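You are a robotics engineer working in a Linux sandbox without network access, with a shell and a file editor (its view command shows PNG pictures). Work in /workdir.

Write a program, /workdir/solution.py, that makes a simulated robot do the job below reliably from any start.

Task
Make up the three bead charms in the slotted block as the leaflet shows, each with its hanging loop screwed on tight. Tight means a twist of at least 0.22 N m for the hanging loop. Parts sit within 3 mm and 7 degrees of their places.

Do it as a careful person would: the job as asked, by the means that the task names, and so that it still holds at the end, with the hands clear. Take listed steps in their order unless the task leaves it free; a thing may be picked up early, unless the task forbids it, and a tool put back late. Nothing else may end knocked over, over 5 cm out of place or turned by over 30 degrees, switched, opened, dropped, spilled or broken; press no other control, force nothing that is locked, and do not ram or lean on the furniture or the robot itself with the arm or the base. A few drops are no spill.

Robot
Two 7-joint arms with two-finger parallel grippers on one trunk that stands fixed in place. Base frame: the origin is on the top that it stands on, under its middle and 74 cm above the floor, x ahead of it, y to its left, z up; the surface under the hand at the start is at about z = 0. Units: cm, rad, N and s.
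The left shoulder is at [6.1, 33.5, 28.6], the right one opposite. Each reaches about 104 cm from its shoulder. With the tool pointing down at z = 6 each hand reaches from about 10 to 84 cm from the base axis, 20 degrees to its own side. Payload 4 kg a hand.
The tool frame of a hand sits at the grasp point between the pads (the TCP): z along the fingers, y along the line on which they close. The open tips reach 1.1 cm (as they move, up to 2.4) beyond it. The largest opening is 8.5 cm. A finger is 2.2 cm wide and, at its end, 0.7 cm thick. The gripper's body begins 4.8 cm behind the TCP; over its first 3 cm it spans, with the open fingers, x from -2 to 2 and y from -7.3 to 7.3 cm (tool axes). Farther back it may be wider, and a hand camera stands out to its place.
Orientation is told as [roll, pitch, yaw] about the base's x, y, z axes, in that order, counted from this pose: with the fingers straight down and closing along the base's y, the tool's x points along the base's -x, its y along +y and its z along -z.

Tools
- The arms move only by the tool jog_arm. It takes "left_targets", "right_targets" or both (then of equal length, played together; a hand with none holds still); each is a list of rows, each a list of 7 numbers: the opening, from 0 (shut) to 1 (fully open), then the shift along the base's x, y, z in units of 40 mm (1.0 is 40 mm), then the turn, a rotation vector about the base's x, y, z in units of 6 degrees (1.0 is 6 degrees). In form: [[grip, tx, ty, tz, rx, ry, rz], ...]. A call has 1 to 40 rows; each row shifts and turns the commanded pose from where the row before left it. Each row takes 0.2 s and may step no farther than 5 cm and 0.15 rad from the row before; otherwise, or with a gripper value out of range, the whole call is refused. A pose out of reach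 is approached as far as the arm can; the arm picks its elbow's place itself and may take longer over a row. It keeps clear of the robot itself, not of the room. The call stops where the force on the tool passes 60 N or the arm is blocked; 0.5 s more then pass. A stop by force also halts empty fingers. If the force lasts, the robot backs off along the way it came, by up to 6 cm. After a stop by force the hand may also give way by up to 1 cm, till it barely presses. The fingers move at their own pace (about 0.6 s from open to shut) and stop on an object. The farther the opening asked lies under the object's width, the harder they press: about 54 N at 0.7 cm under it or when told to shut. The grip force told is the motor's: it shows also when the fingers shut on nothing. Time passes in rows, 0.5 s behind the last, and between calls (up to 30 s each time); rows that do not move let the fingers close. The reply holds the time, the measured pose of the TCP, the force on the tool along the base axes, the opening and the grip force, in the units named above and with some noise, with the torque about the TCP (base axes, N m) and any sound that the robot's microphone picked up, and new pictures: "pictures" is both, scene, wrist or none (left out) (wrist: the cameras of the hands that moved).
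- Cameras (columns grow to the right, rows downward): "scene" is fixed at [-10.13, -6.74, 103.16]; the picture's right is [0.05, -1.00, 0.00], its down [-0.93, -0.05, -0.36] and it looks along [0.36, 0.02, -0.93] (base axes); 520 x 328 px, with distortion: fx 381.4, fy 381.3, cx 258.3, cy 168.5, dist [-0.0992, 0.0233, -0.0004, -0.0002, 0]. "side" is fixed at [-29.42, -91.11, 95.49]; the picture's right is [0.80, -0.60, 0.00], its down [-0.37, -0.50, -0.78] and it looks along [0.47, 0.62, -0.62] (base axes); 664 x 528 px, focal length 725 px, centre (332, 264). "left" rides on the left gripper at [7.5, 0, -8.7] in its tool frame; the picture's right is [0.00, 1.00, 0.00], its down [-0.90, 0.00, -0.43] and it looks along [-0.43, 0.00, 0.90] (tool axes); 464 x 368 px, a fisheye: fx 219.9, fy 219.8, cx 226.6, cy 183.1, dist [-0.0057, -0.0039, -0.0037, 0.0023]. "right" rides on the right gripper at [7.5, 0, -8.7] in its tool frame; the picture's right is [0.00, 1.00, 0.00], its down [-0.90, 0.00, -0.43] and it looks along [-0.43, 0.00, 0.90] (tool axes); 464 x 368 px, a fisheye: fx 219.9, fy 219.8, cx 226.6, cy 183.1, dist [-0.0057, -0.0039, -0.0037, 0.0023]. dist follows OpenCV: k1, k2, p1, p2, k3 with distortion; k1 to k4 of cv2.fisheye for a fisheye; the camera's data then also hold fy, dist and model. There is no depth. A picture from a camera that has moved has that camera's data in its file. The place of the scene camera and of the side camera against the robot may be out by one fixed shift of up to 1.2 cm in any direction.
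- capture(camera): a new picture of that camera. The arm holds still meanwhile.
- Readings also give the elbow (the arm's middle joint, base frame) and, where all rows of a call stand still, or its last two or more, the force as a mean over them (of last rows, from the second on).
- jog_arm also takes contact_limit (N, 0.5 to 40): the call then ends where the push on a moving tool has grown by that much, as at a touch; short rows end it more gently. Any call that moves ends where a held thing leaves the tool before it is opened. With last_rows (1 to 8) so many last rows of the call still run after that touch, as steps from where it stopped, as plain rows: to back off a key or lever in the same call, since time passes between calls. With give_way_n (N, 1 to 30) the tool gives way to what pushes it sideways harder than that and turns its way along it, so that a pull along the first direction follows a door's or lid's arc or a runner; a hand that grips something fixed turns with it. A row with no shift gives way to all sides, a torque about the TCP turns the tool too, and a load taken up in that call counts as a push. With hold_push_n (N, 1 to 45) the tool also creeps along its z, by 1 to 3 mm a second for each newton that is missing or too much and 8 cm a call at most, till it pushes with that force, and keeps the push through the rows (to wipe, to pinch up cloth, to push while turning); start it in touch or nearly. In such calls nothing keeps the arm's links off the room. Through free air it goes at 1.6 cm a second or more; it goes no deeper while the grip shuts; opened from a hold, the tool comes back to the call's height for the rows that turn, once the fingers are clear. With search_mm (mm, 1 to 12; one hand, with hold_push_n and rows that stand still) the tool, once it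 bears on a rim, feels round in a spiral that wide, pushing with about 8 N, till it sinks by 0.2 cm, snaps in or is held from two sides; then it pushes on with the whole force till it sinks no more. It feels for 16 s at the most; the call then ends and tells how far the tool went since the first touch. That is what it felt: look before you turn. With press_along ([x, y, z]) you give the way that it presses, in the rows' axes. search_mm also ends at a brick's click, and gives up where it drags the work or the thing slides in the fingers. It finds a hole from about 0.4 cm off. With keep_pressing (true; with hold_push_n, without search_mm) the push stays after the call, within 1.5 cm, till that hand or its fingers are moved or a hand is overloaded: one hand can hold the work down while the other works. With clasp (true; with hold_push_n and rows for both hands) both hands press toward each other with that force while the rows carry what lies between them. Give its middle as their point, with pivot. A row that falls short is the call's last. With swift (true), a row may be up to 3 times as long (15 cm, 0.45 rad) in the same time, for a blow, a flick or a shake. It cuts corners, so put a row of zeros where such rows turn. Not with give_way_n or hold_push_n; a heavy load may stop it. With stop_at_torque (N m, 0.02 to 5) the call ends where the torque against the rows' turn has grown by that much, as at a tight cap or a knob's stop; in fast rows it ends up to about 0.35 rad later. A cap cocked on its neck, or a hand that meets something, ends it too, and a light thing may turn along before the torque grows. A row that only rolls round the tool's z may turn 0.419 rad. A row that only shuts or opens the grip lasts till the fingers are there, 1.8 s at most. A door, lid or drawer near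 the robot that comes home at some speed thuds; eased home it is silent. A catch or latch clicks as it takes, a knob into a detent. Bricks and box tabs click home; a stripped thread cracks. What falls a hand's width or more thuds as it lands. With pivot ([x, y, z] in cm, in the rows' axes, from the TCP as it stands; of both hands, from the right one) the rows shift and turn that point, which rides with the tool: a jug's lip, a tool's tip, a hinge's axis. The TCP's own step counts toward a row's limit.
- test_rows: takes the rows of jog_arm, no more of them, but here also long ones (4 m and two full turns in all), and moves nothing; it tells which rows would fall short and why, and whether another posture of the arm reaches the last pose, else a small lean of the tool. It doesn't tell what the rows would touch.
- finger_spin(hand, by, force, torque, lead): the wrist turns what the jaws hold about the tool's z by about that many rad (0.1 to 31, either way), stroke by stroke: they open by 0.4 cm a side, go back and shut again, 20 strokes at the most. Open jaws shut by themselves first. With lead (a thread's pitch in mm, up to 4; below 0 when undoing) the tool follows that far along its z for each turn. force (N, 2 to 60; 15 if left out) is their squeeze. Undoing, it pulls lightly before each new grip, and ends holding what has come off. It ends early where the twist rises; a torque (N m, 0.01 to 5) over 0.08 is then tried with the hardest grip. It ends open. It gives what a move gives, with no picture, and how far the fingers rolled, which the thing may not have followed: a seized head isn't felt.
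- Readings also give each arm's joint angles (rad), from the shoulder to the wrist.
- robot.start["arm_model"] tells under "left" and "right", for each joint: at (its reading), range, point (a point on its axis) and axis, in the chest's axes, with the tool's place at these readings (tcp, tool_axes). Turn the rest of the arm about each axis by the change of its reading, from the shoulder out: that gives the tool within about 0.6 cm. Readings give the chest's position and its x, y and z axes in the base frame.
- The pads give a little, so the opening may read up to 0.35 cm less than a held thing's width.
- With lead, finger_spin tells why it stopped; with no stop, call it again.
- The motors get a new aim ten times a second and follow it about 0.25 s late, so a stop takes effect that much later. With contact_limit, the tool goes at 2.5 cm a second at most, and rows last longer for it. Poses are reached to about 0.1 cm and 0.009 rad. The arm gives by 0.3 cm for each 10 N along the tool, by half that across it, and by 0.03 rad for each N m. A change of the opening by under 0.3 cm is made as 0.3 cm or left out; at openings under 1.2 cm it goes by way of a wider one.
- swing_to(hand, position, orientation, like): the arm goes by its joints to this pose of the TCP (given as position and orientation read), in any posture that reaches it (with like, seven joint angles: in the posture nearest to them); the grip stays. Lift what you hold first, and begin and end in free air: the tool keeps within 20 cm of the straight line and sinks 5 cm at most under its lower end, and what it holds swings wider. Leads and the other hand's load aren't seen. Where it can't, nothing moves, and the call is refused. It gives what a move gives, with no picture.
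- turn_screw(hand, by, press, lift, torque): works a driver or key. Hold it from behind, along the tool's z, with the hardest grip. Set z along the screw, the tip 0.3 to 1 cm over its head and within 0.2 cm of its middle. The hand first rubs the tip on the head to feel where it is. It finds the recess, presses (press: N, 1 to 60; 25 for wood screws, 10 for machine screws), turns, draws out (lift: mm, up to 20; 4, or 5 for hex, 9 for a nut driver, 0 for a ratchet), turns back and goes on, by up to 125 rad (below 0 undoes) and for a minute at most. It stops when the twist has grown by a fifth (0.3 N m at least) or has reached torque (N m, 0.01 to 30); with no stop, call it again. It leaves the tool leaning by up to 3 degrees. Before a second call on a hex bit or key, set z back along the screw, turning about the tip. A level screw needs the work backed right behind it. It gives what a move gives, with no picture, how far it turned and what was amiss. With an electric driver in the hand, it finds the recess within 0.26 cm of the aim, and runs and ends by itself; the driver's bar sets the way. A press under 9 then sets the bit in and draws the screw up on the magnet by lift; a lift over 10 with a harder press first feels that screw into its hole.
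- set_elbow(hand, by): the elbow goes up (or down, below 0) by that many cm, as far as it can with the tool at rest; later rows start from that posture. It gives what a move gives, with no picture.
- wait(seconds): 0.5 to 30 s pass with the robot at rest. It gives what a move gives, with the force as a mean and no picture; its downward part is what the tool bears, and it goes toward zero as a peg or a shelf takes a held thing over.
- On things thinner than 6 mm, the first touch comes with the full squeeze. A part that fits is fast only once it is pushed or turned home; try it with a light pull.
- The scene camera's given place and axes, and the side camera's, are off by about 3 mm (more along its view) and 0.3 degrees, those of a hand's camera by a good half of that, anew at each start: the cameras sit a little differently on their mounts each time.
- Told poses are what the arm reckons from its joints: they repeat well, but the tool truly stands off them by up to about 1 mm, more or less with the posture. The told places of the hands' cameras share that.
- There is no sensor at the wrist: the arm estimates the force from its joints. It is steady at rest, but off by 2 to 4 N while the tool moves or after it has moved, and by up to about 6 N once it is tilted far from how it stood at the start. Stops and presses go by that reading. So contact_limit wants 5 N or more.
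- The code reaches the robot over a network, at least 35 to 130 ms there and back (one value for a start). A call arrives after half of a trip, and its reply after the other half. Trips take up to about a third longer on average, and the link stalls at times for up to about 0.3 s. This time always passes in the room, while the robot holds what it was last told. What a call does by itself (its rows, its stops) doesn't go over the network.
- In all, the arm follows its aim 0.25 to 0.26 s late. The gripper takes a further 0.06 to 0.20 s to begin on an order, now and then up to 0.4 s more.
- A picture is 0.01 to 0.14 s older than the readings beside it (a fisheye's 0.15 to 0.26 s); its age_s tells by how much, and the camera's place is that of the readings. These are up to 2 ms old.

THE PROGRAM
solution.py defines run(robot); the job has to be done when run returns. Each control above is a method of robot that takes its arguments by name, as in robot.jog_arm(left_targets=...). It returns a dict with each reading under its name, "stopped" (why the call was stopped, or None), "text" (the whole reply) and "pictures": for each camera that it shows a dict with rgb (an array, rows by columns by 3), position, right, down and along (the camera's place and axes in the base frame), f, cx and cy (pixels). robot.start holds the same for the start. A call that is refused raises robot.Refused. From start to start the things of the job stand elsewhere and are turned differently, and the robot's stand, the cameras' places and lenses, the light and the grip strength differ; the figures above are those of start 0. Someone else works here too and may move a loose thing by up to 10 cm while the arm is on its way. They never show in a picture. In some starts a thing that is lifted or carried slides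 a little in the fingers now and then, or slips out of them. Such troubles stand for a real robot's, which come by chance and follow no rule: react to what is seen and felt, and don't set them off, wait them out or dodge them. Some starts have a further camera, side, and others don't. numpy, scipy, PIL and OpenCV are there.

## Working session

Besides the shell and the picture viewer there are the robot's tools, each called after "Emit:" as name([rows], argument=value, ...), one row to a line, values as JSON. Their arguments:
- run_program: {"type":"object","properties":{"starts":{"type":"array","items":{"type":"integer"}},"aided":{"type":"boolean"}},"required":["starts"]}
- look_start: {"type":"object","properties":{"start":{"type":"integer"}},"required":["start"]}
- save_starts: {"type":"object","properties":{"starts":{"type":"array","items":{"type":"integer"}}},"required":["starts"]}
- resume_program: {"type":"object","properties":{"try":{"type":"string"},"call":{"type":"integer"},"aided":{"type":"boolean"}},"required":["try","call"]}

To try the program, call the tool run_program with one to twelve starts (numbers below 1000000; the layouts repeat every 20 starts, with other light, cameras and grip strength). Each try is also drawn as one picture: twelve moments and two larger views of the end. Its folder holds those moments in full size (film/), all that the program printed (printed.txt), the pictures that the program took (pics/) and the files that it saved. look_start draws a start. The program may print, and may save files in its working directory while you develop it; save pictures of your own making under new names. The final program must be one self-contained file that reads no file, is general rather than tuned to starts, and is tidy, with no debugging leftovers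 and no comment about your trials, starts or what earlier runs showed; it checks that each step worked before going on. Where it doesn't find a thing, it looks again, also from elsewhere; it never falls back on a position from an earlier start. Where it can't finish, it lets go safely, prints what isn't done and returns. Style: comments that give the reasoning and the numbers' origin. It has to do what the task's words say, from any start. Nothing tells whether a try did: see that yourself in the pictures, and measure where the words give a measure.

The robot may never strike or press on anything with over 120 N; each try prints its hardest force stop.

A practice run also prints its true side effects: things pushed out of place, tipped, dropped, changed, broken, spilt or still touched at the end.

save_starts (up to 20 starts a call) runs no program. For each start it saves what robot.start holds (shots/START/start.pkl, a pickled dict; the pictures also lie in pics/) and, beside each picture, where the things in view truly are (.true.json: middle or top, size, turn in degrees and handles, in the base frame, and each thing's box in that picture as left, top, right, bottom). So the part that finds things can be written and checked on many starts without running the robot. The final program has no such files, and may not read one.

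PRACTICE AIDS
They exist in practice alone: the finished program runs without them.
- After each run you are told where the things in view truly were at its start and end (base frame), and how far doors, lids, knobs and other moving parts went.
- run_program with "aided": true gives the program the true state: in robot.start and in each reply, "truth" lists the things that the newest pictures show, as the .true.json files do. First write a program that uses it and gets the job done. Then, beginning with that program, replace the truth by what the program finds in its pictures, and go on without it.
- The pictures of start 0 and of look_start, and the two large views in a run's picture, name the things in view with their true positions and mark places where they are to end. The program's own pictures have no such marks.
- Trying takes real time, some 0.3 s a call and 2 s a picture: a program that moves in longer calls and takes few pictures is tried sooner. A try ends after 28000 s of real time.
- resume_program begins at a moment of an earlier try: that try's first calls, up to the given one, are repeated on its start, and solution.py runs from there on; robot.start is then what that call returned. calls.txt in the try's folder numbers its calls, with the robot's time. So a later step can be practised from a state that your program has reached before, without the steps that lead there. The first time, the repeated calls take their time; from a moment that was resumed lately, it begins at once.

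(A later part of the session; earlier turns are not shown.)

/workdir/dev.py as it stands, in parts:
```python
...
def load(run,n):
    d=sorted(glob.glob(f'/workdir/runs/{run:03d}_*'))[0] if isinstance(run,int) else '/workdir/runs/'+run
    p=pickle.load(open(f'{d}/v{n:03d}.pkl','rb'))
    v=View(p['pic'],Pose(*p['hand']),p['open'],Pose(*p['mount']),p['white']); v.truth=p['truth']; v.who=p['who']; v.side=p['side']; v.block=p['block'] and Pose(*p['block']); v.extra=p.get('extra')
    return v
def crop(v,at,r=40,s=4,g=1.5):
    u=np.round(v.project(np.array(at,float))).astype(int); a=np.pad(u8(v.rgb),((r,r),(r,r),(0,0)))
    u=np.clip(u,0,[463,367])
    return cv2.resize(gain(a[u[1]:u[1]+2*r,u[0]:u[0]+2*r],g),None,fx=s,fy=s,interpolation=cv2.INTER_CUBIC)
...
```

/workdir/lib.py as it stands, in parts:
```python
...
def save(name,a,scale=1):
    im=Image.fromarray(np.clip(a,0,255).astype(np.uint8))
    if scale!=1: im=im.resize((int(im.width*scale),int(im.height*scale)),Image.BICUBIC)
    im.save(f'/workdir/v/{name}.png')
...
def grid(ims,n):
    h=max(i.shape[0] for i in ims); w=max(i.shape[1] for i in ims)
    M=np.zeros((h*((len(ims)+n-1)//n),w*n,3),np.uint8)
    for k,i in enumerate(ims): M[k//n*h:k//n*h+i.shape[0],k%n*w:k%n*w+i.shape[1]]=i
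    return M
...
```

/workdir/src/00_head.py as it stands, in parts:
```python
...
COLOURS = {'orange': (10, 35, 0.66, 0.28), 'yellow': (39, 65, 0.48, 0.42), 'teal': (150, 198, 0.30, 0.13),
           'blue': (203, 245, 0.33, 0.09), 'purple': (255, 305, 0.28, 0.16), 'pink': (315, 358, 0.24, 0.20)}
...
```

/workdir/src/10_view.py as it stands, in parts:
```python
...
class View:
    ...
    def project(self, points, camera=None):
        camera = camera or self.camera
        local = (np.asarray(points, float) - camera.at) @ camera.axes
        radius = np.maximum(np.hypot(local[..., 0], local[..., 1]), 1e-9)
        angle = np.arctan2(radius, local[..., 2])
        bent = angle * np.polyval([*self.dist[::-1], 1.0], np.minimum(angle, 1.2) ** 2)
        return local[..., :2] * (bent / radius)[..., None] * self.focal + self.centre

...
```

```bash
cd /workdir; cat > t.py <<'E'
from dev import *
ims=[]
for run,n,at in (('030_start18',113,(23.7,34.5,1.2)),('030_start18',119,(24.25,30.7,1.2)),('030_start4',108,(24.8,31.4,1.2)),('030_start4',162,(22.4,30.25,1.2))):
    v=load(run,n); ims.append(crop(v,at,r=100,s=2)); print(v.who)
save('a',np.hstack(ims))
E
python3 t.py; awk '/\[2014s/,/\[2040s/' runs/030_start18/log.txt | cut -c1-230;  awk '/\[2158s/,/\[2184s/' runs/030_start18/log.txt | cut -c1-230; cat src/30_brass.py | head -60
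```

```text
['find', 'examine_loop', 'view_down', 'view_from']
['find', 'examine_loop', 'view_down', 'view_from']
['find', 'examine_loop', 'view_down', 'view_from']
['find', 'examine_loop', 'view_down', 'view_from']
[2014s v114] look find/examine_loop/view_aslant/view_from l [22.03 35.46  9.71] [-180.  -20.   -0.] q[ -6  21  -1 137   3  42   2] F[1.  1.4 1.2] o2.0
[2014s v114]    fit_loop <[23.68 34.54  1.38] z[0.15, 0.96, -0.24] h1> 0.92 450.01
[2014s v114] found loop <[23.68 34.54  1.38] z[0.15, 0.96, -0.24] h1> true-est [ 0.02 -0.02 -0.01] tilt 90 yaw -11.0
[2033s v114]    ! fetch/feel/send l [23.87 35.1   3.08] [-110.  -27.   -0.] q[-37  37  -4 139 -29  28  -8] F[1.1 0.6 1.5] o3.2 stopped in row 12 (left hand): CONTACT
[2034s v114]    ! fetch/feel/send l [23.89 35.09  3.08] [-110.  -27.   -0.] q[-37  37  -4 139 -29  28  -8] F[1.1 0.1 0.6] o3.2 stopped in row 2 (left hand): CONTACT
[2037s v114]    shut fetch/lift 1.56
[2038s v114] lifted l [23.91 35.01  7.38] [-110.  -27.   -0.] q[-34  28  -1 138 -25  38 -13] F[ 0.4  0.5 -0.2] o1.52 held <[0.49 0.   2.13] z[0.96, -0.19, -0.22] h-249> true-est [-0.13 -0.8  -2.89] tilt 90 yaw -13.0
[2038s v114] !!! Setback _stress_add/add_loop/fetch it has to be put down upright and within reach
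[2039s v114] !!! Slipped cross/go/send it slipped out of the fingers
[2039s v114]    ! cross/go/send l [23.95 35.    7.97] [-110.  -27.   -0.] q[-34  27   0 138 -24  40 -14] F[-0.4 -0.1 -0.4] o0.0 stopped in row 1 (left hand): the held thing left the tool; the commanded pose is now the measured one
[2053s v115] look fetch/find/view_down/view_from l [23.75 41.69 15.09] [90.  0.  0.] q[-26   0   1 141   0  39 117] F[ 0.  -0.2  0.8] o2.0
[2053s v115]    brass [] [[24.4, 33.4]]
[2068s v115]    swung l [29.61 28.06 19.98] [-45.  -0.   0.] q[  -7    0  -19  129    0   51 -146] F[-0.1  1.4 -0.6] o2.0
[2076s v116] look find/examine_loop/view_down/view_from l [29.62 28.06  6.02] [-45.  -0.   0.] q[   6   23   -6  143   10   15 -157] F[-0.7  0.1  0.7] o2.0
[2091s v117] look find/examine_loop/view_aslant/view_from l [22.82 33.61  9.74] [180. -20.   0.] q[ -1  21   0 136   1  43   1] F[1.1 0.9 2.1] o2.0
[2091s v117]    fit_loop <[24.53 33.2   1.37] z[0.07, 0.99, -0.14] h-81> 0.92 483.07
[2091s v117] found loop <[24.53 33.2   1.37] z[0.07, 0.99, -0.14] h-81> true-est [ 0.02  0.01 -0.07] tilt 90 yaw -5.0
[2107s v117] SWEPT l [24.51 31.9   4.1 ] [180. -12.   0.] q[  2  29   0 143  -1  21  -1] F[0.8 2.4 0. ] o0.0
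[2107s v117] !!! Setback _stress_add/add_loop/fetch it has to be pushed clear first
[2119s v118] look fetch/find/view_down/view_from l [24.6  37.66 15.07] [90.  0. -0.] q[-13  -1   2 142   0  38 105] F[0.1 0.2 1.4] o0.0
[2119s v118]    brass [] [[24.3, 31.0]]
[2134s v118]    swung l [29.51 25.67 20.01] [-45.   0.   0.] q[   1    1  -17  128    0   51 -153] F[-0.1  0.7 -0.3] o0.0
[2141s v119] look find/examine_loop/view_down/view_from l [29.47 25.66  5.98] [-45.  -0.  -0.] q[  15   23   -3  142    2   15 -154] F[0.7 0.6 1.3] o0.0
[2158s v120] look find/examine_loop/view_aslant/view_from l [24.98 34.5   8.01] [150. -10.  -0.] q[  4  19   1 143  10  28  18] F[-0.3 -0.3  2. ] o0.0
[2158s v120]    fit_loop <[24.25 30.75  1.34] z[0.07, 0.99, -0.13] h-77> 0.93 494.08
[2158s v120] found loop <[24.25 30.75  1.34] z[0.07, 0.99, -0.13] h-77> true-est [-0.    0.06 -0.15] tilt 90 yaw -5.0
[2177s v120]    ! fetch/feel/send l [24.4  31.42  4.49] [-100.  -33.    0.] q[-39  38  -5 142 -41  32  -4] F[1.2 1.1 2.1] o3.2 stopped in row 8 (left hand): CONTACT
[2178s v120]    ! fetch/feel/send l [24.42 31.46  4.48] [-100.  -33.    0.] q[-39  38  -5 142 -41  32  -4] F[0.9 1.1 1.6] o3.2 stopped in row 2 (left hand): CONTACT
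[2182s v120]    shut fetch/lift 0.00
[2183s v120] !!! Setback add_loop/fetch/lift the jaws did not get it
[2197s v121] look fetch/find/view_down/view_from l [24.62 37.65 15.08] [90.  0.  0.] q[-14   0   1 142   0  39 105] F[0.1 0.1 1.2] o3.2
[2197s v121]    brass [] [[24.2, 30.2]]
[2208s v122] look find/examine_loop/view_down/view_from l [30.67 33.87  6.03] [30. -0.  0.] q[ -2  23  -1 142   3  15 149] F[0.1 0.4 1.4] o3.2
[2226s v123] look find/examine_loop/view_aslant/view_from l [23.89 26.66  7.99] [-165.  -10.    0.] q[  6  19  -8 143  -5  27 -23] F[1.6 0.4 1.2] o3.2
[2226s v123]    fit_loop <[24.23 30.    1.41] z[0.03, 0.99, -0.17] h-73> 0.94 481.99
[2226s v123] found loop <[24.23 30.    1.41] z[0.03, 0.99, -0.17] h-73> true-est [ 0.04  0.01 -0.09] tilt 90 yaw -3.0
[2248s v123] SWEPT l [24.48 28.65  4.23] [-180.  -15.    0.] q[  8  30  -1 139  -4  26  -6] F[1.8 3.7 3.5] o0.0
[2248s v123] !!! Setback _stress_add/add_loop/fetch it has to be pushed clear first
[2259s v124] look fetch/find/view_down/view_from l [20.42 20.58 15.12] [-120.    0.    0.] q[  35   -1   -5  142    0   38 -101] F[-0.2  0.6  1. ] o0.0
[2259s v124]    brass [] [[24.0, 28.0]]
[2274s v124]    swung l [30.43 31.7  19.98] [30.  0. -0.] q[ 18  -1  16 129   0  51 147] F[ 0.1 -0.4 -0.6] o0.0
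[2281s v125] look find/examine_loop/view_down/view_from l [30.44 31.69  6.04] [30.  0.  0.] q[  7  23   5 142  -6  16 154] F[0.  0.7 1.5] o0.0
[2296s v126] look find/examine_loop/view_aslant/view_from l [24.41 30.22  8.  ] [150. -10.  -0.] q[ 14  19   1 143   6  28  11] F[2.  0.8 1. ] o0.0
[2296s v126]    fit_loop <[23.95 27.83  1.29] z[0.17, 0.98, -0.14] h-264> 0.93 471.96
[2296s v126] found loop <[23.95 27.83  1.29] z[0.17, 0.98, -0.14] h-264> true-est [ 0.03 -0.01 -0.1 ] tilt 90 yaw -10.0
[2315s v126]    ! fetch/feel/send l [24.17 28.58  4.45] [-110.  -33.    0.] q[-29  38  -5 141 -40  32  -5] F[0.7 2.7 3.4] o3.2 stopped in row 8 (left hand): CONTACT
[2316s v126]    ! fetch/feel/send l [24.18 28.6   4.45] [-110.  -33.    0.] q[-29  38  -4 141 -40  32  -5] F[1.  2.3 3. ] o3.2 stopped in row 2 (left hand): CONTACT
[2319s v126]    shut fetch/lift 0.00
[2320s v126] !!! Setback add_loop/fetch/lift the jaws did not get it
[2331s v127] look fetch/find/view_down/view_from l [20.44 20.64 15.11] [-120.    0.    0.] q[  37   -1   -3  142    0   39 -100] F[-0.3 -0.2  1.1] o3.2
[2331s v127]    brass [] [[23.9, 27.5]]
[2345s v127]    swung l [30.33 31.21 20.02] [30. -0. -0.] q[ 13  -1   9 129   0  51 146] F[-0.3 -1.1  0.6] o3.2
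[2352s v128] look find/examine_loop/view_down/view_from l [30.37 31.18  6.01] [30.  0.  0.] q[  8  23   5 142  -7  15 153] F[-0.6  1.2  2.9] o3.2
[2369s v129] look find/examine_loop/view_aslant/view_from l [23.3  27.43  8.02] [165. -10.  -0.] q[ 16  19  -1 143   1  28  -3] F[0.7 0.9 0.3] o3.2
[2369s v129]    fit_loop <[23.9  27.39  1.38] z[0.16, 0.98, -0.11] h-267> 0.94 463.97
[2369s v129] found loop <[23.9  27.39  1.38] z[0.16, 0.98, -0.11] h-267> true-est [-0.01  0.03 -0.11] tilt 90 yaw -9.0
[2383s v129]    ! sweep_clear/feel/send l [23.66 26.76  4.3 ] [150. -12.   0.] q[ 20  28  -2 142   7  21   1] F[-0.2  2.2  2.9] o0.0 stopped in row 11 (left hand): CONTACT
[2384s v129]    ! sweep_clear/feel/send l [23.56 26.66  4.3 ] [150. -12.   0.] q[ 20  28  -2 142   7  21   1] F[0.4 1.4 2.6] o0.0 stopped in row 3 (left hand): CONTACT
[2384s v129] SWEPT l [23.56 26.66  4.3 ] [150. -12.   0.] q[ 20  28  -2 142   7  21   1] F[0.4 1.4 2.6] o0.0
[2384s v129] !!! Setback _stress_add/add_loop/fetch it has to be pushed clear first
[2397s v130] look fetch/find/view_down/view_from l [18.62 18.41 15.09] [-120.   -0.    0.] q[  48    0    0  142   -1   38 -108] F[-0.8  0.   1.8] o0.0
[2397s v130]    brass [] [[23.2, 26.2]]
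[2408s v131] look find/examine_loop/view_down/view_from l [26.78 19.68  6.03] [-60.   0.   0.] q[  32   23    0  142    0   15 -152] F[ 1.1 -0.3  1.3] o0.0
[2424s v132] look find/examine_loop/view_aslant/view_from l [22.07 23.12  7.98] [180. -10.   0.] q[ 24  19  -1 142  -8  28 -17] F[0.2 0.9 1.9] o0.0
[2424s v132]    fit_loop <[23.18 26.07  1.28] z[0.15, 0.98, -0.09] h-86> 0.93 495.81
[2424s v132] found loop <[23.18 26.07  1.28] z[0.15, 0.98, -0.09] h-86> true-est [ 0.01  0.04 -0.11] tilt 90 yaw -9.0
[2436s v132]    ! fetch/feel/send l [23.46 26.33  3.07] [-140.  -27.    0.] q[ -5  37   0 138 -30  31  -5] F[2.2 1.6 2.4] o3.2 stopped in row 13 (left hand): CONTACT
[2437s v132]    ! fetch/feel/send l [23.45 26.35  3.08] [-140.  -27.    0.] q[ -5  37   0 138 -30  31  -5] F[1.9 1.7 0.7] o3.2 stopped in row 2 (left hand): CONTACT
[2441s v132]    shut fetch/lift 1.40
[2442s v132] lifted l [23.54 26.43  7.37] [-140.  -27.    0.] q[ -3  29   3 136 -26  40 -10] F[ 1.3  1.3 -1.4] o1.4 held <[0.54 0.   2.11] z[0.71, -0.66, -0.26] h27> true-est [ 0.31 -0.4  -0.08] tilt 101 yaw -59.0
[2442s v132] !!! Setback _stress_add/add_loop/fetch it has to be put down upright and within reach
[2452s v133] look put_down/free_spot/view_down/view_from l [45.8  24.98 10.22] [165.   0.   0.] q[ 10  29  -1 111   1  40   3] F[-0.7  0.7  1.4] o1.4
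[2452s v133] free spot [53. 23.  0.]
[2454s v133]    SWING REFUSED [51.1 23.  20. ] [  0.  45. 180.] it found no way there; nothing moved
[2454s v133]    DRAWN IN [45.81 24.98 20.05]
[2454s v133]    DRAWN IN [51.12 23.   20.  ]
[2456s v133]    SWING REFUSED [51.1 23.  20. ] [  0.  45. 180.] it found no way there; nothing moved
[2471s v133]    ! let_go/feel/send l [51.12 23.05  2.51] [180.  45.   0.] q[ 64  70  60 144  24 -60 -71] F[-2.7 -0.8  0.6] o1.4 stopped in row 21 (left hand): CONTACT
[2472s v133]    ! let_go/feel/send l [51.14 23.06  2.51] [180.  45.   0.] q[ 63  70  60 144  24 -60 -71] F[-2.7 -1.  -0.3] o1.4 stopped in row 3 (left hand): CONTACT
[2474s v133] let go l [51.1  23.1   6.48] [-180.   45.    0.] q[ 65  61  64 145  30 -54 -69] F[-2.4 -1.1 -2.3] o2.4
[2479s v134] look fetch/find/view_down/view_from l [45.85 24.93 15.1 ] [165.   0.   0.] q[  54   36   65  109  142  -60 -138] F[ 0.1  0.7 -0.3] o2.4
[2479s v134]    brass [] [[52.5, 23.0]]
[2485s v135] look find/examine_loop/view_down/view_from l [45.32 24.99  5.99] [165.   0.   0.] q[  48   45   55  115  129  -48 -128] F[ 0.3 -0.3  0.9] o2.4
[2490s v136] look find/examine_loop/view_aslant/view_from l [50.73 29.36  6.62] [180.  -0.  -0.] q[  41   50   59  106  129  -56 -139] F[-0.4  0.8  1.5] o2.4
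[2490s v136]    fit_loop <[52.48 23.05  0.73] z[0.0, 0.0, 1.0] h-235> 0.95 197.04
[2490s v136] found loop <[52.48 23.05  0.73] z[0.0, 0.0, 1.0] h-235> true-est [ 0.02 -0.05 -0.03] tilt 0 yaw -57.0
[2502s v136]    ! fetch/feel/send l [52.41 23.06  2.44] [125.   0.   0.] q[ 38  50  43 101 134 -47 -98] F[-0.2  0.8  1.6] o2.4 stopped in row 14 (left hand): CONTACT
[2503s v136]    ! fetch/feel/send l [52.51 23.13  2.42] [125.   0.   0.] q[ 38  50  43 101 134 -47 -98] F[-0.2  1.5  1.2] o2.4 stopped in row 2 (left hand): CONTACT
[2507s v136]    shut fetch/lift 0.40
[2508s v136] lifted l [52.44 23.01  7.79] [125.   0.  -0.] q[  42   45   47  100  139  -53 -102] F[ 0.4  2.  -1.8] o0.4 held <[-0.    0.    3.09] z[0.0, -0.01, -1.0] h0> true-est [ 0.04 -0.02 -0.  ] tilt 1 yaw -55.0
[2509s v136] DROP loop3 [52.44 23.01  9.  ] 20
[2512s v136] !!! Slipped _stress_add/add_loop/_stress_travel on purpose
[2516s v137] look fetch/find/view_down/view_from l [45.6  25.46 15.11] [165.  -0.  -0.] q[  56   39   70  109  139  -62 -134] F[1.6 0.4 0.2] o2.0
[2516s v137]    brass [] [[53.5, 25.8]]
[2522s v138] look find/examine_loop/view_down/view_from l [46.27 27.83  6.14] [165.  -0.  -0.] q[  45   46   58  114  128  -51 -123] F[0.3 1.5 1. ] o2.0
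[2526s v139] look find/examine_loop/view_aslant/view_from l [51.37 32.39  6.59] [180.   0.  -0.] q[  38   51   61  105  127  -58 -134] F[-0.6  1.4  1.1] o2.0
[2526s v139]    fit_loop <[53.44 25.75  0.86] z[0.32, 0.93, -0.17] h66> 0.93 226.02
[2526s v139] found loop <[53.44 25.75  0.86] z[0.32, 0.93, -0.17] h66> true-est [0.03 0.   0.05] tilt 90 yaw -20.0
[2531s v139]    DRAWN IN [51.34 32.35 20.12]
[2531s v139]    DRAWN IN [53.6  26.66 20.  ]
[2558s v139]    ! fetch/feel/send l [53.62 26.62  2.58] [-100.  -24.    0.] q[ -8  49  -2  95 -30  47 -50] F[1.  1.9 3.3] o3.2 stopped in row 13 (left hand): CONTACT
[2559s v139]    ! fetch/feel/send l [53.61 26.64  2.58] [-100.  -24.    0.] q[ -8  49  -2  95 -30  47 -50] F[1.1 1.8 2.7] o3.2 stopped in row 2 (left hand): CONTACT
[2561s v139]    shut fetch/lift 1.40
[2562s v139] lifted l [53.64 26.64  6.86] [-100.  -24.   -0.] q[ -8  44  -1  94 -28  53 -53] F[ 0.1  2.7 -0.9] o1.4 held <[-0.02  0.    2.27] z[0.96, 0.16, -0.24] h-179> true-est [-0.1   0.03  0.12] tilt 90 yaw -12.0
[2562s v139] !!! Setback _stress_add/add_loop/fetch it has to be put down upright and within reach
[2573s v140] look put_down/free_spot/view_down/view_from l [45.83 25.02 10.22] [165.   0.   0.] q[ 11  29   0 111   0  40   4] F[0.3 1.  0.8] o1.4
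[2573s v140] free spot [53. 23.  0.]
[2597s v140]    ! let_go/feel/send l [51.48 23.93  2.35] [150.  51.   0.] q[  22   65   39  144 -140   89  162] F[-1.7  0.3 -0.2] o1.4 stopped in row 21 (left hand): CONTACT
[2598s v140]    ! let_go/feel/send l [51.51 23.92  2.35] [150.  51.  -0.] q[  23   65   39  144 -140   89  162] F[-2.1  0.3  0.7] o1.4 stopped in row 2 (left hand): CONTACT
[2600s v140] let go l [51.49 23.81  6.34] [150.  51.  -0.] q[  23   56   41  145 -135   82  161] F[-0.9 -0.4 -1.4] o2.36
[2615s v141] look fetch/find/view_down/view_from l [45.87 24.99 15.15] [165.  -0.   0.] q[ 11  24   0 107   0  48   4] F[-0.5  0.8  0.6] o2.36
[2615s v141]    brass [] [[52.9, 23.1]]
[2621s v142] look find/examine_loop/view_down/view_from l [45.85 25.09  6.11] [165.  -0.   0.] q[ 11  34   0 113   0  33   4] F[0.4 1.1 0.6] o2.36
[2625s v143] look find/examine_loop/view_aslant/view_from l [51.07 29.46  6.67] [180.   0.   0.] q[  7  37   4 104  -4  39  -1] F[-0.7  0.2  1.5] o2.36
[2625s v143]    fit_loop <[52.96 23.17  0.75] z[0.0, 0.0, 1.0] h0> 0.96 199.09
[2625s v143] found loop <[52.96 23.17  0.75] z[0.0, 0.0, 1.0] h0> true-est [-0.06  0.03 -0.05] tilt 0 yaw 180.0
[2636s v143]    ! fetch/feel/send l [52.91 23.16  2.42] [-180.   -0.    0.] q[ 14  44   4 100  -4  36  -8] F[0.7 1.  0.6] o2.36 stopped in row 14 (left hand): CONTACT
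[2637s v143]    ! fetch/feel/send l [52.93 23.15  2.42] [-180.   -0.    0.] q[ 14  44   4 100  -5  36  -8] F[1.2 1.7 0.2] o2.36 stopped in row 2 (left hand): CONTACT
[2641s v143]    shut fetch/lift 0.40
[2642s v143] lifted l [53.02 23.12  7.87] [-180.   -0.    0.] q[14 39  4 97 -4 44 -9] F[-0.1  0.6 -1.3] o0.4 held <[0.02 0.   3.17] z[0.0, 0.0, -1.0] h0> true-est [-0.13 -0.02 -0.  ] tilt 0 yaw -179.0
[2644s v143]    DRAWN IN [52.98 23.13 19.98]
[2644s v143]    DRAWN IN [27.7  -5.47 20.  ]
[2660s v143]    ! add_loop/feel/send l [27.74 -5.53 15.41] [90.  0.  0.] q[ 59  28  -2 101   1  52  29] F[0.5 1.1 1.1] o0.4 stopped in row 15 (left hand): CONTACT
[2661s v143]    ! add_loop/feel/send l [27.7  -5.52 15.41] [90. -0.  0.] q[ 59  28  -2 101   1  52  28] F[0.8 1.3 0.9] o0.4 stopped in row 5 (left hand): CONTACT
[2662s v144] look _stress_run/_stress_add/add_loop l [27.71 -5.53 15.41] [90. -0.  0.] q[ 59  28  -2 100   1  52  29] F[0.7 1.2 0.8] o0.4
[2664s v145] look _stress_run/_stress_add/add_loop l [27.71 -5.48 16.  ] [90.  0.  0.] q[ 59  27  -2 100   1  53  29] F[ 0.8  0.7 -2.5] o0.4
[2664s v145]    change has_risen 0.022
< truncated lines 132-137 >
... stopped in row 8 (left hand): CONTACT
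[2178s v120]    ! fetch/feel/send l [24.42 31.46  4.48] [-100.  -33.    0.] q[-39  38  -5 142 -41  32  -4] F[0.9 1.1 1.6] o3.2 stopped in row 2 (left hand): CONTACT
[2182s v120]    shut fetch/lift 0.00
[2183s v120] !!! Setback add_loop/fetch/lift the jaws did not get it
[2197s v121] look fetch/find/view_down/view_from l [24.62 37.65 15.08] [90.  0.  0.] q[-14   0   1 142   0  39 105] F[0.1 0.1 1.2] o3.2
[2197s v121]    brass [] [[24.2, 30.2]]
[2208s v122] look find/examine_loop/view_down/view_from l [30.67 33.87  6.03] [30. -0.  0.] q[ -2  23  -1 142   3  15 149] F[0.1 0.4 1.4] o3.2
[2226s v123] look find/examine_loop/view_aslant/view_from l [23.89 26.66  7.99] [-165.  -10.    0.] q[  6  19  -8 143  -5  27 -23] F[1.6 0.4 1.2] o3.2
[2226s v123]    fit_loop <[24.23 30.    1.41] z[0.03, 0.99, -0.17] h-73> 0.94 481.99
[2226s v123] found loop <[24.23 30.    1.41] z[0.03, 0.99, -0.17] h-73> true-est [ 0.04  0.01 -0.09] tilt 90 yaw -3.0
[2248s v123] SWEPT l [24.48 28.65  4.23] [-180.  -15.    0.] q[  8  30  -1 139  -4  26  -6] F[1.8 3.7 3.5] o0.0
[2248s v123] !!! Setback _stress_add/add_loop/fetch it has to be pushed clear first
[2259s v124] look fetch/find/view_down/view_from l [20.42 20.58 15.12] [-120.    0.    0.] q[  35   -1   -5  142    0   38 -101] F[-0.2  0.6  1. ] o0.0
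[2259s v124]    brass [] [[24.0, 28.0]]
[2274s v124]    swung l [30.43 31.7  19.98] [30.  0. -0.] q[ 18  -1  16 129   0  51 147] F[ 0.1 -0.4 -0.6] o0.0
[2281s v125] look find/examine_loop/view_down/view_from l [30.44 31.69  6.04] [30.  0.  0.] q[  7  23   5 142  -6  16 154] F[0.  0.7 1.5] o0.0
[2296s v126] look find/examine_loop/view_aslant/view_from l [24.41 30.22  8.  ] [150. -10.  -0.] q[ 14  19   1 143   6  28  11] F[2.  0.8 1. ] o0.0
[2296s v126]    fit_loop <[23.95 27.83  1.29] z[0.17, 0.98, -0.14] h-264> 0.93 471.96
[2296s v126] found loop <[23.95 27.83  1.29] z[0.17, 0.98, -0.14] h-264> true-est [ 0.03 -0.01 -0.1 ] tilt 90 yaw -10.0
[2315s v126]    ! fetch/feel/send l [24.17 28.58  4.45] [-110.  -33.    0.] q[-29  38  -5 141 -40  32  -5] F[0.7 2.7 3.4] o3.2 stopped in row 8 (left hand): CONTACT
[2316s v126]    ! fetch/feel/send l [24.18 28.6   4.45] [-110.  -33.    0.] q[-29  38  -4 141 -40  32  -5] F[1.  2.3 3. ] o3.2 stopped in row 2 (left hand): CONTACT
[2319s v126]    shut fetch/lift 0.00
[2320s v126] !!! Setback add_loop/fetch/lift the jaws did not get it
[2331s v127] look fetch/find/view_down/view_from l [20.44 20.64 15.11] [-120.    0.    0.] q[  37   -1   -3  142    0   39 -100] F[-0.3 -0.2  1.1] o3.2
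[2331s v127]    brass [] [[23.9, 27.5]]
[2345s v127]    swung l [30.33 31.21 20.02] [30. -0. -0.] q[ 13  -1   9 129   0  51 146] F[-0.3 -1.1  0.6] o3.2
[2352s v128] look find/examine_loop/view_down/view_from l [30.37 31.18  6.01] [30.  0.  0.] q[  8  23   5 142  -7  15 153] F[-0.6  1.2  2.9] o3.2
[2369s v129] look find/examine_loop/view_aslant/view_from l [23.3  27.43  8.02] [165. -10.  -0.] q[ 16  19  -1 143   1  28  -3] F[0.7 0.9 0.3] o3.2
[2369s v129]    fit_loop <[23.9  27.39  1.38] z[0.16, 0.98, -0.11] h-267> 0.94 463.97
[2369s v129] found loop <[23.9  27.39  1.38] z[0.16, 0.98, -0.11] h-267> true-est [-0.01  0.03 -0.11] tilt 90 yaw -9.0
[2383s v129]    ! sweep_clear/feel/send l [23.66 26.76  4.3 ] [150. -12.   0.] q[ 20  28  -2 142   7  21   1] F[-0.2  2.2  2.9] o0.0 stopped in row 11 (left hand): CONTACT
[2384s v129]    ! sweep_clear/feel/send l [23.56 26.66  4.3 ] [150. -12.   0.] q[ 20  28  -2 142   7  21   1] F[0.4 1.4 2.6] o0.0 stopped in row 3 (left hand): CONTACT
[2384s v129] SWEPT l [23.56 26.66  4.3 ] [150. -12.   0.] q[ 20  28  -2 142   7  21   1] F[0.4 1.4 2.6] o0.0
[2384s v129] !!! Setback _stress_add/add_loop/fetch it has to be pushed clear first
[2397s v130] look fetch/find/view_down/view_from l [18.62 18.41 15.09] [-120.   -0.    0.] q[  48    0    0  142   -1   38 -108] F[-0.8  0.   1.8] o0.0
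[2397s v130]    brass [] [[23.2, 26.2]]
[2408s v131] look find/examine_loop/view_down/view_from l [26.78 19.68  6.03] [-60.   0.   0.] q[  32   23    0  142    0   15 -152] F[ 1.1 -0.3  1.3] o0.0
[2424s v132] look find/examine_loop/view_aslant/view_from l [22.07 23.12  7.98] [180. -10.   0.] q[ 24  19  -1 142  -8  28 -17] F[0.2 0.9 1.9] o0.0
[2424s v132]    fit_loop <[23.18 26.07  1.28] z[0.15, 0.98, -0.09] h-86> 0.93 495.81
[2424s v132] found loop <[23.18 26.07  1.28] z[0.15, 0.98, -0.09] h-86> true-est [ 0.01  0.04 -0.11] tilt 90 yaw -9.0
[2436s v132]    ! fetch/feel/send l [23.46 26.33  3.07] [-140.  -27.    0.] q[ -5  37   0 138 -30  31  -5] F[2.2 1.6 2.4] o3.2 stopped in row 13 (left hand): CONTACT
[2437s v132]    ! fetch/feel/send l [23.45 26.35  3.08] [-140.  -27.    0.] q[ -5  37   0 138 -30  31  -5] F[1.9 1.7 0.7] o3.2 stopped in row 2 (left hand): CONTACT
[2441s v132]    shut fetch/lift 1.40
[2442s v132] lifted l [23.54 26.43  7.37] [-140.  -27.    0.] q[ -3  29   3 136 -26  40 -10] F[ 1.3  1.3 -1.4] o1.4 held <[0.54 0.   2.11] z[0.71, -0.66, -0.26] h27> true-est [ 0.31 -0.4  -0.08] tilt 101 yaw -59.0
[2442s v132] !!! Setback _stress_add/add_loop/fetch it has to be put down upright and within reach
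[2452s v133] look put_down/free_spot/view_down/view_from l [45.8  24.98 10.22] [165.   0.   0.] q[ 10  29  -1 111   1  40   3] F[-0.7  0.7  1.4] o1.4
[2452s v133] free spot [53. 23.  0.]
[2454s v133]    SWING REFUSED [51.1 23.  20. ] [  0.  45. 180.] it found no way there; nothing moved
[2454s v133]    DRAWN IN [45.81 24.98 20.05]
[2454s v133]    DRAWN IN [51.12 23.   20.  ]
[2456s v133]    SWING REFUSED [51.1 23.  20. ] [  0.  45. 180.] it found no way there; nothing moved
[2471s v133]    ! let_go/feel/send l [51.12 23.05  2.51] [180.  45.   0.] q[ 64  70  60 144  24 -60 -71] F[-2.7 -0.8  0.6] o1.4 stopped in row 21 (left hand): CONTACT
[2472s v133]    ! let_go/feel/send l [51.14 23.06  2.51] [180.  45.   0.] q[ 63  70  60 144  24 -60 -71] F[-2.7 -1.  -0.3] o1.4 stopped in row 3 (left hand): CONTACT
[2474s v133] let go l [51.1  23.1   6.48] [-180.   45.    0.] q[ 65  61  64 145  30 -54 -69] F[-2.4 -1.1 -2.3] o2.4
[2479s v134] look fetch/find/view_down/view_from l [45.85 24.93 15.1 ] [165.   0.   0.] q[  54   36   65  109  142  -60 -138] F[ 0.1  0.7 -0.3] o2.4
[2479s v134]    brass [] [[52.5, 23.0]]
[2485s v135] look find/examine_loop/view_down/view_from l [45.32 24.99  5.99] [165.   0.   0.] q[  48   45   55  115  129  -48 -128] F[ 0.3 -0.3  0.9] o2.4
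[2490s v136] look find/examine_loop/view_aslant/view_from l [50.73 29.36  6.62] [180.  -0.  -0.] q[  41   50   59  106  129  -56 -139] F[-0.4  0.8  1.5] o2.4
[2490s v136]    fit_loop <[52.48 23.05  0.73] z[0.0, 0.0, 1.0] h-235> 0.95 197.04
[2490s v136] found loop <[52.48 23.05  0.73] z[0.0, 0.0, 1.0] h-235> true-est [ 0.02 -0.05 -0.03] tilt 0 yaw -57.0
[2502s v136]    ! fetch/feel/send l [52.41 23.06  2.44] [125.   0.   0.] q[ 38  50  43 101 134 -47 -98] F[-0.2  0.8  1.6] o2.4 stopped in row 14 (left hand): CONTACT
[2503s v136]    ! fetch/feel/send l [52.51 23.13  2.42] [125.   0.   0.] q[ 38  50  43 101 134 -47 -98] F[-0.2  1.5  1.2] o2.4 stopped in row 2 (left hand): CONTACT
[2507s v136]    shut fetch/lift 0.40
[2508s v136] lifted l [52.44 23.01  7.79] [125.   0.  -0.] q[  42   45   47  100  139  -53 -102] F[ 0.4  2.  -1.8] o0.4 held <[-0.    0.    3.09] z[0.0, -0.01, -1.0] h0> true-est [ 0.04 -0.02 -0.  ] tilt 1 yaw -55.0
[2509s v136] DROP loop3 [52.44 23.01  9.  ] 20
[2512s v136] !!! Slipped _stress_add/add_loop/_stress_travel on purpose
[2516s v137] look fetch/find/view_down/view_from l [45.6  25.46 15.11] [165.  -0.  -0.] q[  56   39   70  109  139  -62 -134] F[1.6 0.4 0.2] o2.0
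[2516s v137]    brass [] [[53.5, 25.8]]
[2522s v138] look find/examine_loop/view_down/view_from l [46.27 27.83  6.14] [165.  -0.  -0.] q[  45   46   58  114  128  -51 -123] F[0.3 1.5 1. ] o2.0
[2526s v139] look find/examine_loop/view_aslant/view_from l [51.37 32.39  6.59] [180.   0.  -0.] q[  38   51   61  105  127  -58 -134] F[-0.6  1.4  1.1] o2.0
[2526s v139]    fit_loop <[53.44 25.75  0.86] z[0.32, 0.93, -0.17] h66> 0.93 226.02
[2526s v139] found loop <[53.44 25.75  0.86] z[0.32, 0.93, -0.17] h66> true-est [0.03 0.   0.05] tilt 90 yaw -20.0
[2531s v139]    DRAWN IN [51.34 32.35 20.12]
[2531s v139]    DRAWN IN [53.6  26.66 20.  ]
[2558s v139]    ! fetch/feel/send l [53.62 26.62  2.58] [-100.  -24.    0.] q[ -8  49  -2  95 -30  47 -50] F[1.  1.9 3.3] o3.2 stopped in row 13 (left hand): CONTACT
[2559s v139]    ! fetch/feel/send l [53.61 26.64  2.58] [-100.  -24.    0.] q[ -8  49  -2  95 -30  47 -50] F[1.1 1.8 2.7] o3.2 stopped in row 2 (left hand): CONTACT
[2561s v139]    shut fetch/lift 1.40
[2562s v139] lifted l [53.64 26.64  6.86] [-100.  -24.   -0.] q[ -8  44  -1  94 -28  53 -53] F[ 0.1  2.7 -0.9] o1.4 held <[-0.02  0.    2.27] z[0.96, 0.16, -0.24] h-179> true-est [-0.1   0.03  0.12] tilt 90 yaw -12.0
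[2562s v139] !!! Setback _stress_add/add_loop/fetch it has to be put down upright and within reach
[2573s v140] look put_down/free_spot/view_down/view_from l [45.83 25.02 10.22] [165.   0.   0.] q[ 11  29   0 111   0  40   4] F[0.3 1.  0.8] o1.4
[2573s v140] free spot [53. 23.  0.]
[2597s v140]    ! let_go/feel/send l [51.48 23.93  2.35] [150.  51.   0.] q[  22   65   39  144 -140   89  162] F[-1.7  0.3 -0.2] o1.4 stopped in row 21 (left hand): CONTACT
[2598s v140]    ! let_go/feel/send l [51.51 23.92  2.35] [150.  51.  -0.] q[  23   65   39  144 -140   89  162] F[-2.1  0.3  0.7] o1.4 stopped in row 2 (left hand): CONTACT
[2600s v140] let go l [51.49 23.81  6.34] [150.  51.  -0.] q[  23   56   41  145 -135   82  161] F[-0.9 -0.4 -1.4] o2.36
[2615s v141] look fetch/find/view_down/view_from l [45.87 24.99 15.15] [165.  -0.   0.] q[ 11  24   0 107   0  48   4] F[-0.5  0.8  0.6] o2.36
[2615s v141]    brass [] [[52.9, 23.1]]
[2621s v142] look find/examine_loop/view_down/view_from l [45.85 25.09  6.11] [165.  -0.   0.] q[ 11  34   0 113   0  33   4] F[0.4 1.1 0.6] o2.36
[2625s v143] look find/examine_loop/view_aslant/view_from l [51.07 29.46  6.67] [180.   0.   0.] q[  7  37   4 104  -4  39  -1] F[-0.7  0.2  1.5] o2.36
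[2625s v143]    fit_loop <[52.96 23.17  0.75] z[0.0, 0.0, 1.0] h0> 0.96 199.09
[2625s v143] found loop <[52.96 23.17  0.75] z[0.0, 0.0, 1.0] h0> true-est [-0.06  0.03 -0.05] tilt 0 yaw 180.0
[2636s v143]    ! fetch/feel/send l [52.91 23.16  2.42] [-180.   -0.    0.] q[ 14  44   4 100  -4  36  -8] F[0.7 1.  0.6] o2.36 stopped in row 14 (left hand): CONTACT
[2637s v143]    ! fetch/feel/send l [52.93 23.15  2.42] [-180.   -0.    0.] q[ 14  44   4 100  -5  36  -8] F[1.2 1.7 0.2] o2.36 stopped in row 2 (left hand): CONTACT
[2641s v143]    shut fetch/lift 0.40
[2642s v143] lifted l [53.02 23.12  7.87] [-180.   -0.    0.] q[14 39  4 97 -4 44 -9] F[-0.1  0.6 -1.3] o0.4 held <[0.02 0.   3.17] z[0.0, 0.0, -1.0] h0> true-est [-0.13 -0.02 -0.  ] tilt 0 yaw -179.0
[2644s v143]    DRAWN IN [52.98 23.13 19.98]
[2644s v143]    DRAWN IN [27.7  -5.47 20.  ]
[2660s v143]    ! add_loop/feel/send l [27.74 -5.53 15.41] [90.  0.  0.] q[ 59  28  -2 101   1  52  29] F[0.5 1.1 1.1] o0.4 stopped in row 15 (left hand): CONTACT
[2661s v143]    ! add_loop/feel/send l [27.7  -5.52 15.41] [90. -0.  0.] q[ 59  28  -2 101   1  52  28] F[0.8 1.3 0.9] o0.4 stopped in row 5 (left hand): CONTACT
[2662s v144] look _stress_run/_stress_add/add_loop l [27.71 -5.53 15.41] [90. -0.  0.] q[ 59  28  -2 100   1  52  29] F[0.7 1.2 0.8] o0.4
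[2664s v145] look _stress_run/_stress_add/add_loop l [27.71 -5.48 16.  ] [90.  0.  0.] q[ 59  27  -2 100   1  53  29] F[ 0.8  0.7 -2.5] o0.4
[2664s v145]    change has_risen 0.022
[2664s v145]    change has_risen 0.191
[2673s v145]    swung l [30.01 46.05 21.98] [180.   0.  -0.] q[-21   1   8 123   0  56  29] F[ 1.5 -0.5 -0.7] o2.6
# ---------------------------------------------------------------- finding the brass parts

def rod_shape(low, high):
    """In short lengths, as the fisheye bends straight lines."""
    cuts = np.linspace(low, high, int(np.ceil((high - low) / 2)) + 1)
    return [drum(ROD_RADIUS, a, b) for a, b in zip(cuts, cuts[1:])]


def ring_shape(radius=0.62, wire=0.08):
    def section(t):
        return [((radius + wire * np.cos(u)) * np.cos(t), wire * np.sin(u),
                 RING_MIDDLE + (radius + wire * np.cos(u)) * np.sin(t)) for u in np.arange(6) * np.pi / 3]
    turns = np.linspace(0, 2 * np.pi, 13)
    return [np.array(section(a) + section(b)) for a, b in zip(turns, turns[1:])]


PADDLE_SHAPE = [np.array([(x, side * y, z) for x in (-0.22, 0.22) for side in (-1, 1)
                          for y, z in ((0.7, 0), (1.1, 0.4), (1.1, 1.85), (0.45, 2.8))]),
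                drum(0.45, 2.8, COLLAR_TOP)]
BAR_SHAPE = PADDLE_SHAPE + rod_shape(COLLAR_TOP, BAR_LENGTH)
LOOP_SHAPE = [drum(0.65, -0.6, 0.55, 16)] + ring_shape()        # the ring lies in the x-z plane


class Window:
    """The part of a view around a brass part, to compare with the part's outline at a trial pose."""
    FINE = 4        # outlines are drawn this many times finer than the picture

    def __init__(self, view, shape, pose, margin):
        self.view = view
        pixels = view.project(points_of(pose, np.vstack(shape)))
        limit = np.array(view.clear.shape[::-1])
        self.low = np.clip(pixels.min(0) - margin, 0, limit - 2).astype(int)
        self.high = np.clip(pixels.max(0) + margin, self.low + 2, limit).astype(int)
        part = np.s_[self.low[1]:self.high[1], self.low[0]:self.high[0]]
        self.brass, self.clear = view.brass()[part], view.clear[part]

    def draw(self, shape, pose):
        size = self.high - self.low
        canvas = np.zeros((size[1] * self.FINE, size[0] * self.FINE), np.uint8)
        pixels = self.view.project(points_of(pose, np.vstack(shape))) - self.low
        corners = np.round(((pixels + 0.5) * self.FINE - 0.5) * 16).astype(np.int32)
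        for piece in np.split(corners, np.cumsum([len(piece) for piece in shape])[:-1]):
            cv2.fillConvexPoly(canvas, cv2.convexHull(piece), 255, cv2.LINE_8, 4)
        return cv2.resize(canvas, tuple(int(n) for n in size), interpolation=cv2.INTER_AREA) / np.float32(255)

    def expect(self, shape, pose, blur):
        """Takes the brass's level from inside the outline and the ground's from around it."""
        inside = self.draw(shape, pose)
        around = self.clear * (cv2.GaussianBlur(inside, (0, 0), blur) < 0.06)
        self.ground = (cv2.GaussianBlur(np.minimum(self.brass, 0.55) * around, (0, 0), 2 + blur)
                       / (cv2.GaussianBlur(around, (0, 0), 2 + blur) + 1e-6))
        body = self.brass[(inside > 0.9) & (self.clear > 0)]
        self.level = max(0.65, np.median(body)) if body.size else 1.0
        self.seen = cv2.GaussianBlur(np.minimum(self.brass, 1.1 * self.level) * self.clear, (0, 0), blur - 0.9)
        self.blur = blur

    def model(self, shape, pose):
        cover = cv2.GaussianBlur(self.draw(shape, pose), (0, 0), 0.9)
        return cover, (self.ground + cover * (self.level - self.ground)) * self.clear
```

View /workdir/v/a.png

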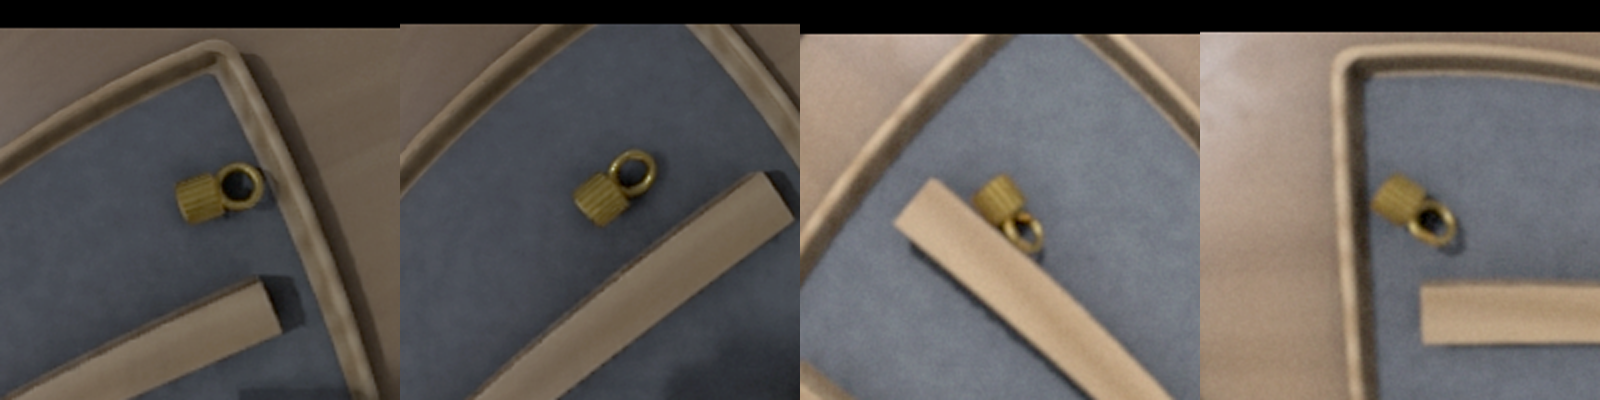

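```bash
cd /workdir; cat > axes.py <<'E'
# collects every toppled-bead examination in the logged runs
import re,glob,pickle
from dev import *
cases=[]
for f in sorted(glob.glob('runs/02[3-9]_start*/log.txt')+glob.glob('runs/03*_start*/log.txt')):
    run=f.split('/')[1]; first=None
    for l in open(f):
        m=re.match(r'\[\d+s v(\d+)\] look .*examine_bead/view_down',l)
        if m: first=int(m[1])
        m=re.match(r'\[\d+s v(\d+)\] found (\w+) <\[([^]]*)\] z\[([^]]*)\]',l)
        if m and m[2] not in('bar','loop') and first is not None:
            at=np.array(m[3].split(),float); z=np.array(m[4].split(','),float)
            t=re.search(r'true-est \[([^]]*)\] tilt (\d+) yaw (\S+)',l)
            if z[2]<0.999: cases.append(dict(run=run,name=m[2],views=list(range(first,int(m[1])+1)),at=at,z=z,true=t and (at+np.array(t[1].split(),float),int(t[2]),float(t[3]))))
pickle.dump(cases,open('axes.pkl','wb'))
from collections import Counter
print(len(cases),Counter(c['name'] for c in cases))
E
python3 axes.py; cat > t.py <<'E'
from dev import *
cases=[c for c in pickle.load(open('axes.pkl','rb')) if c['name'] in COLOURS and c['run']>'026']
print(len(cases))
ims=[]
for c in cases[:200]:
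    for n in c['views'][:1]+c['views'][1:][-1:]:
        v=load(c['run'],n); im=crop(v,c['at'],r=30,s=2)
        u=v.project(c['at']+1.25*c['z'])-np.round(v.project(c['at']))+30
        cv2.circle(im,tuple((u*2).astype(int).tolist()),2,(0,255,0),-1)
        cv2.putText(im,f"{c['run'][1:3]}.{c['run'][9:]}.{n} {c['true'] and c['true'][1]}",(1,10),0,0.35,(255,255,0)); ims.append(im)
save('a',grid(ims[:78],13))
E
python3 t.py
```

```text
118 Counter({'dark': 68, 'purple': 23, 'yellow': 9, 'pink': 8, 'orange': 6, 'blue': 3, 'spacer': 1})
44
```

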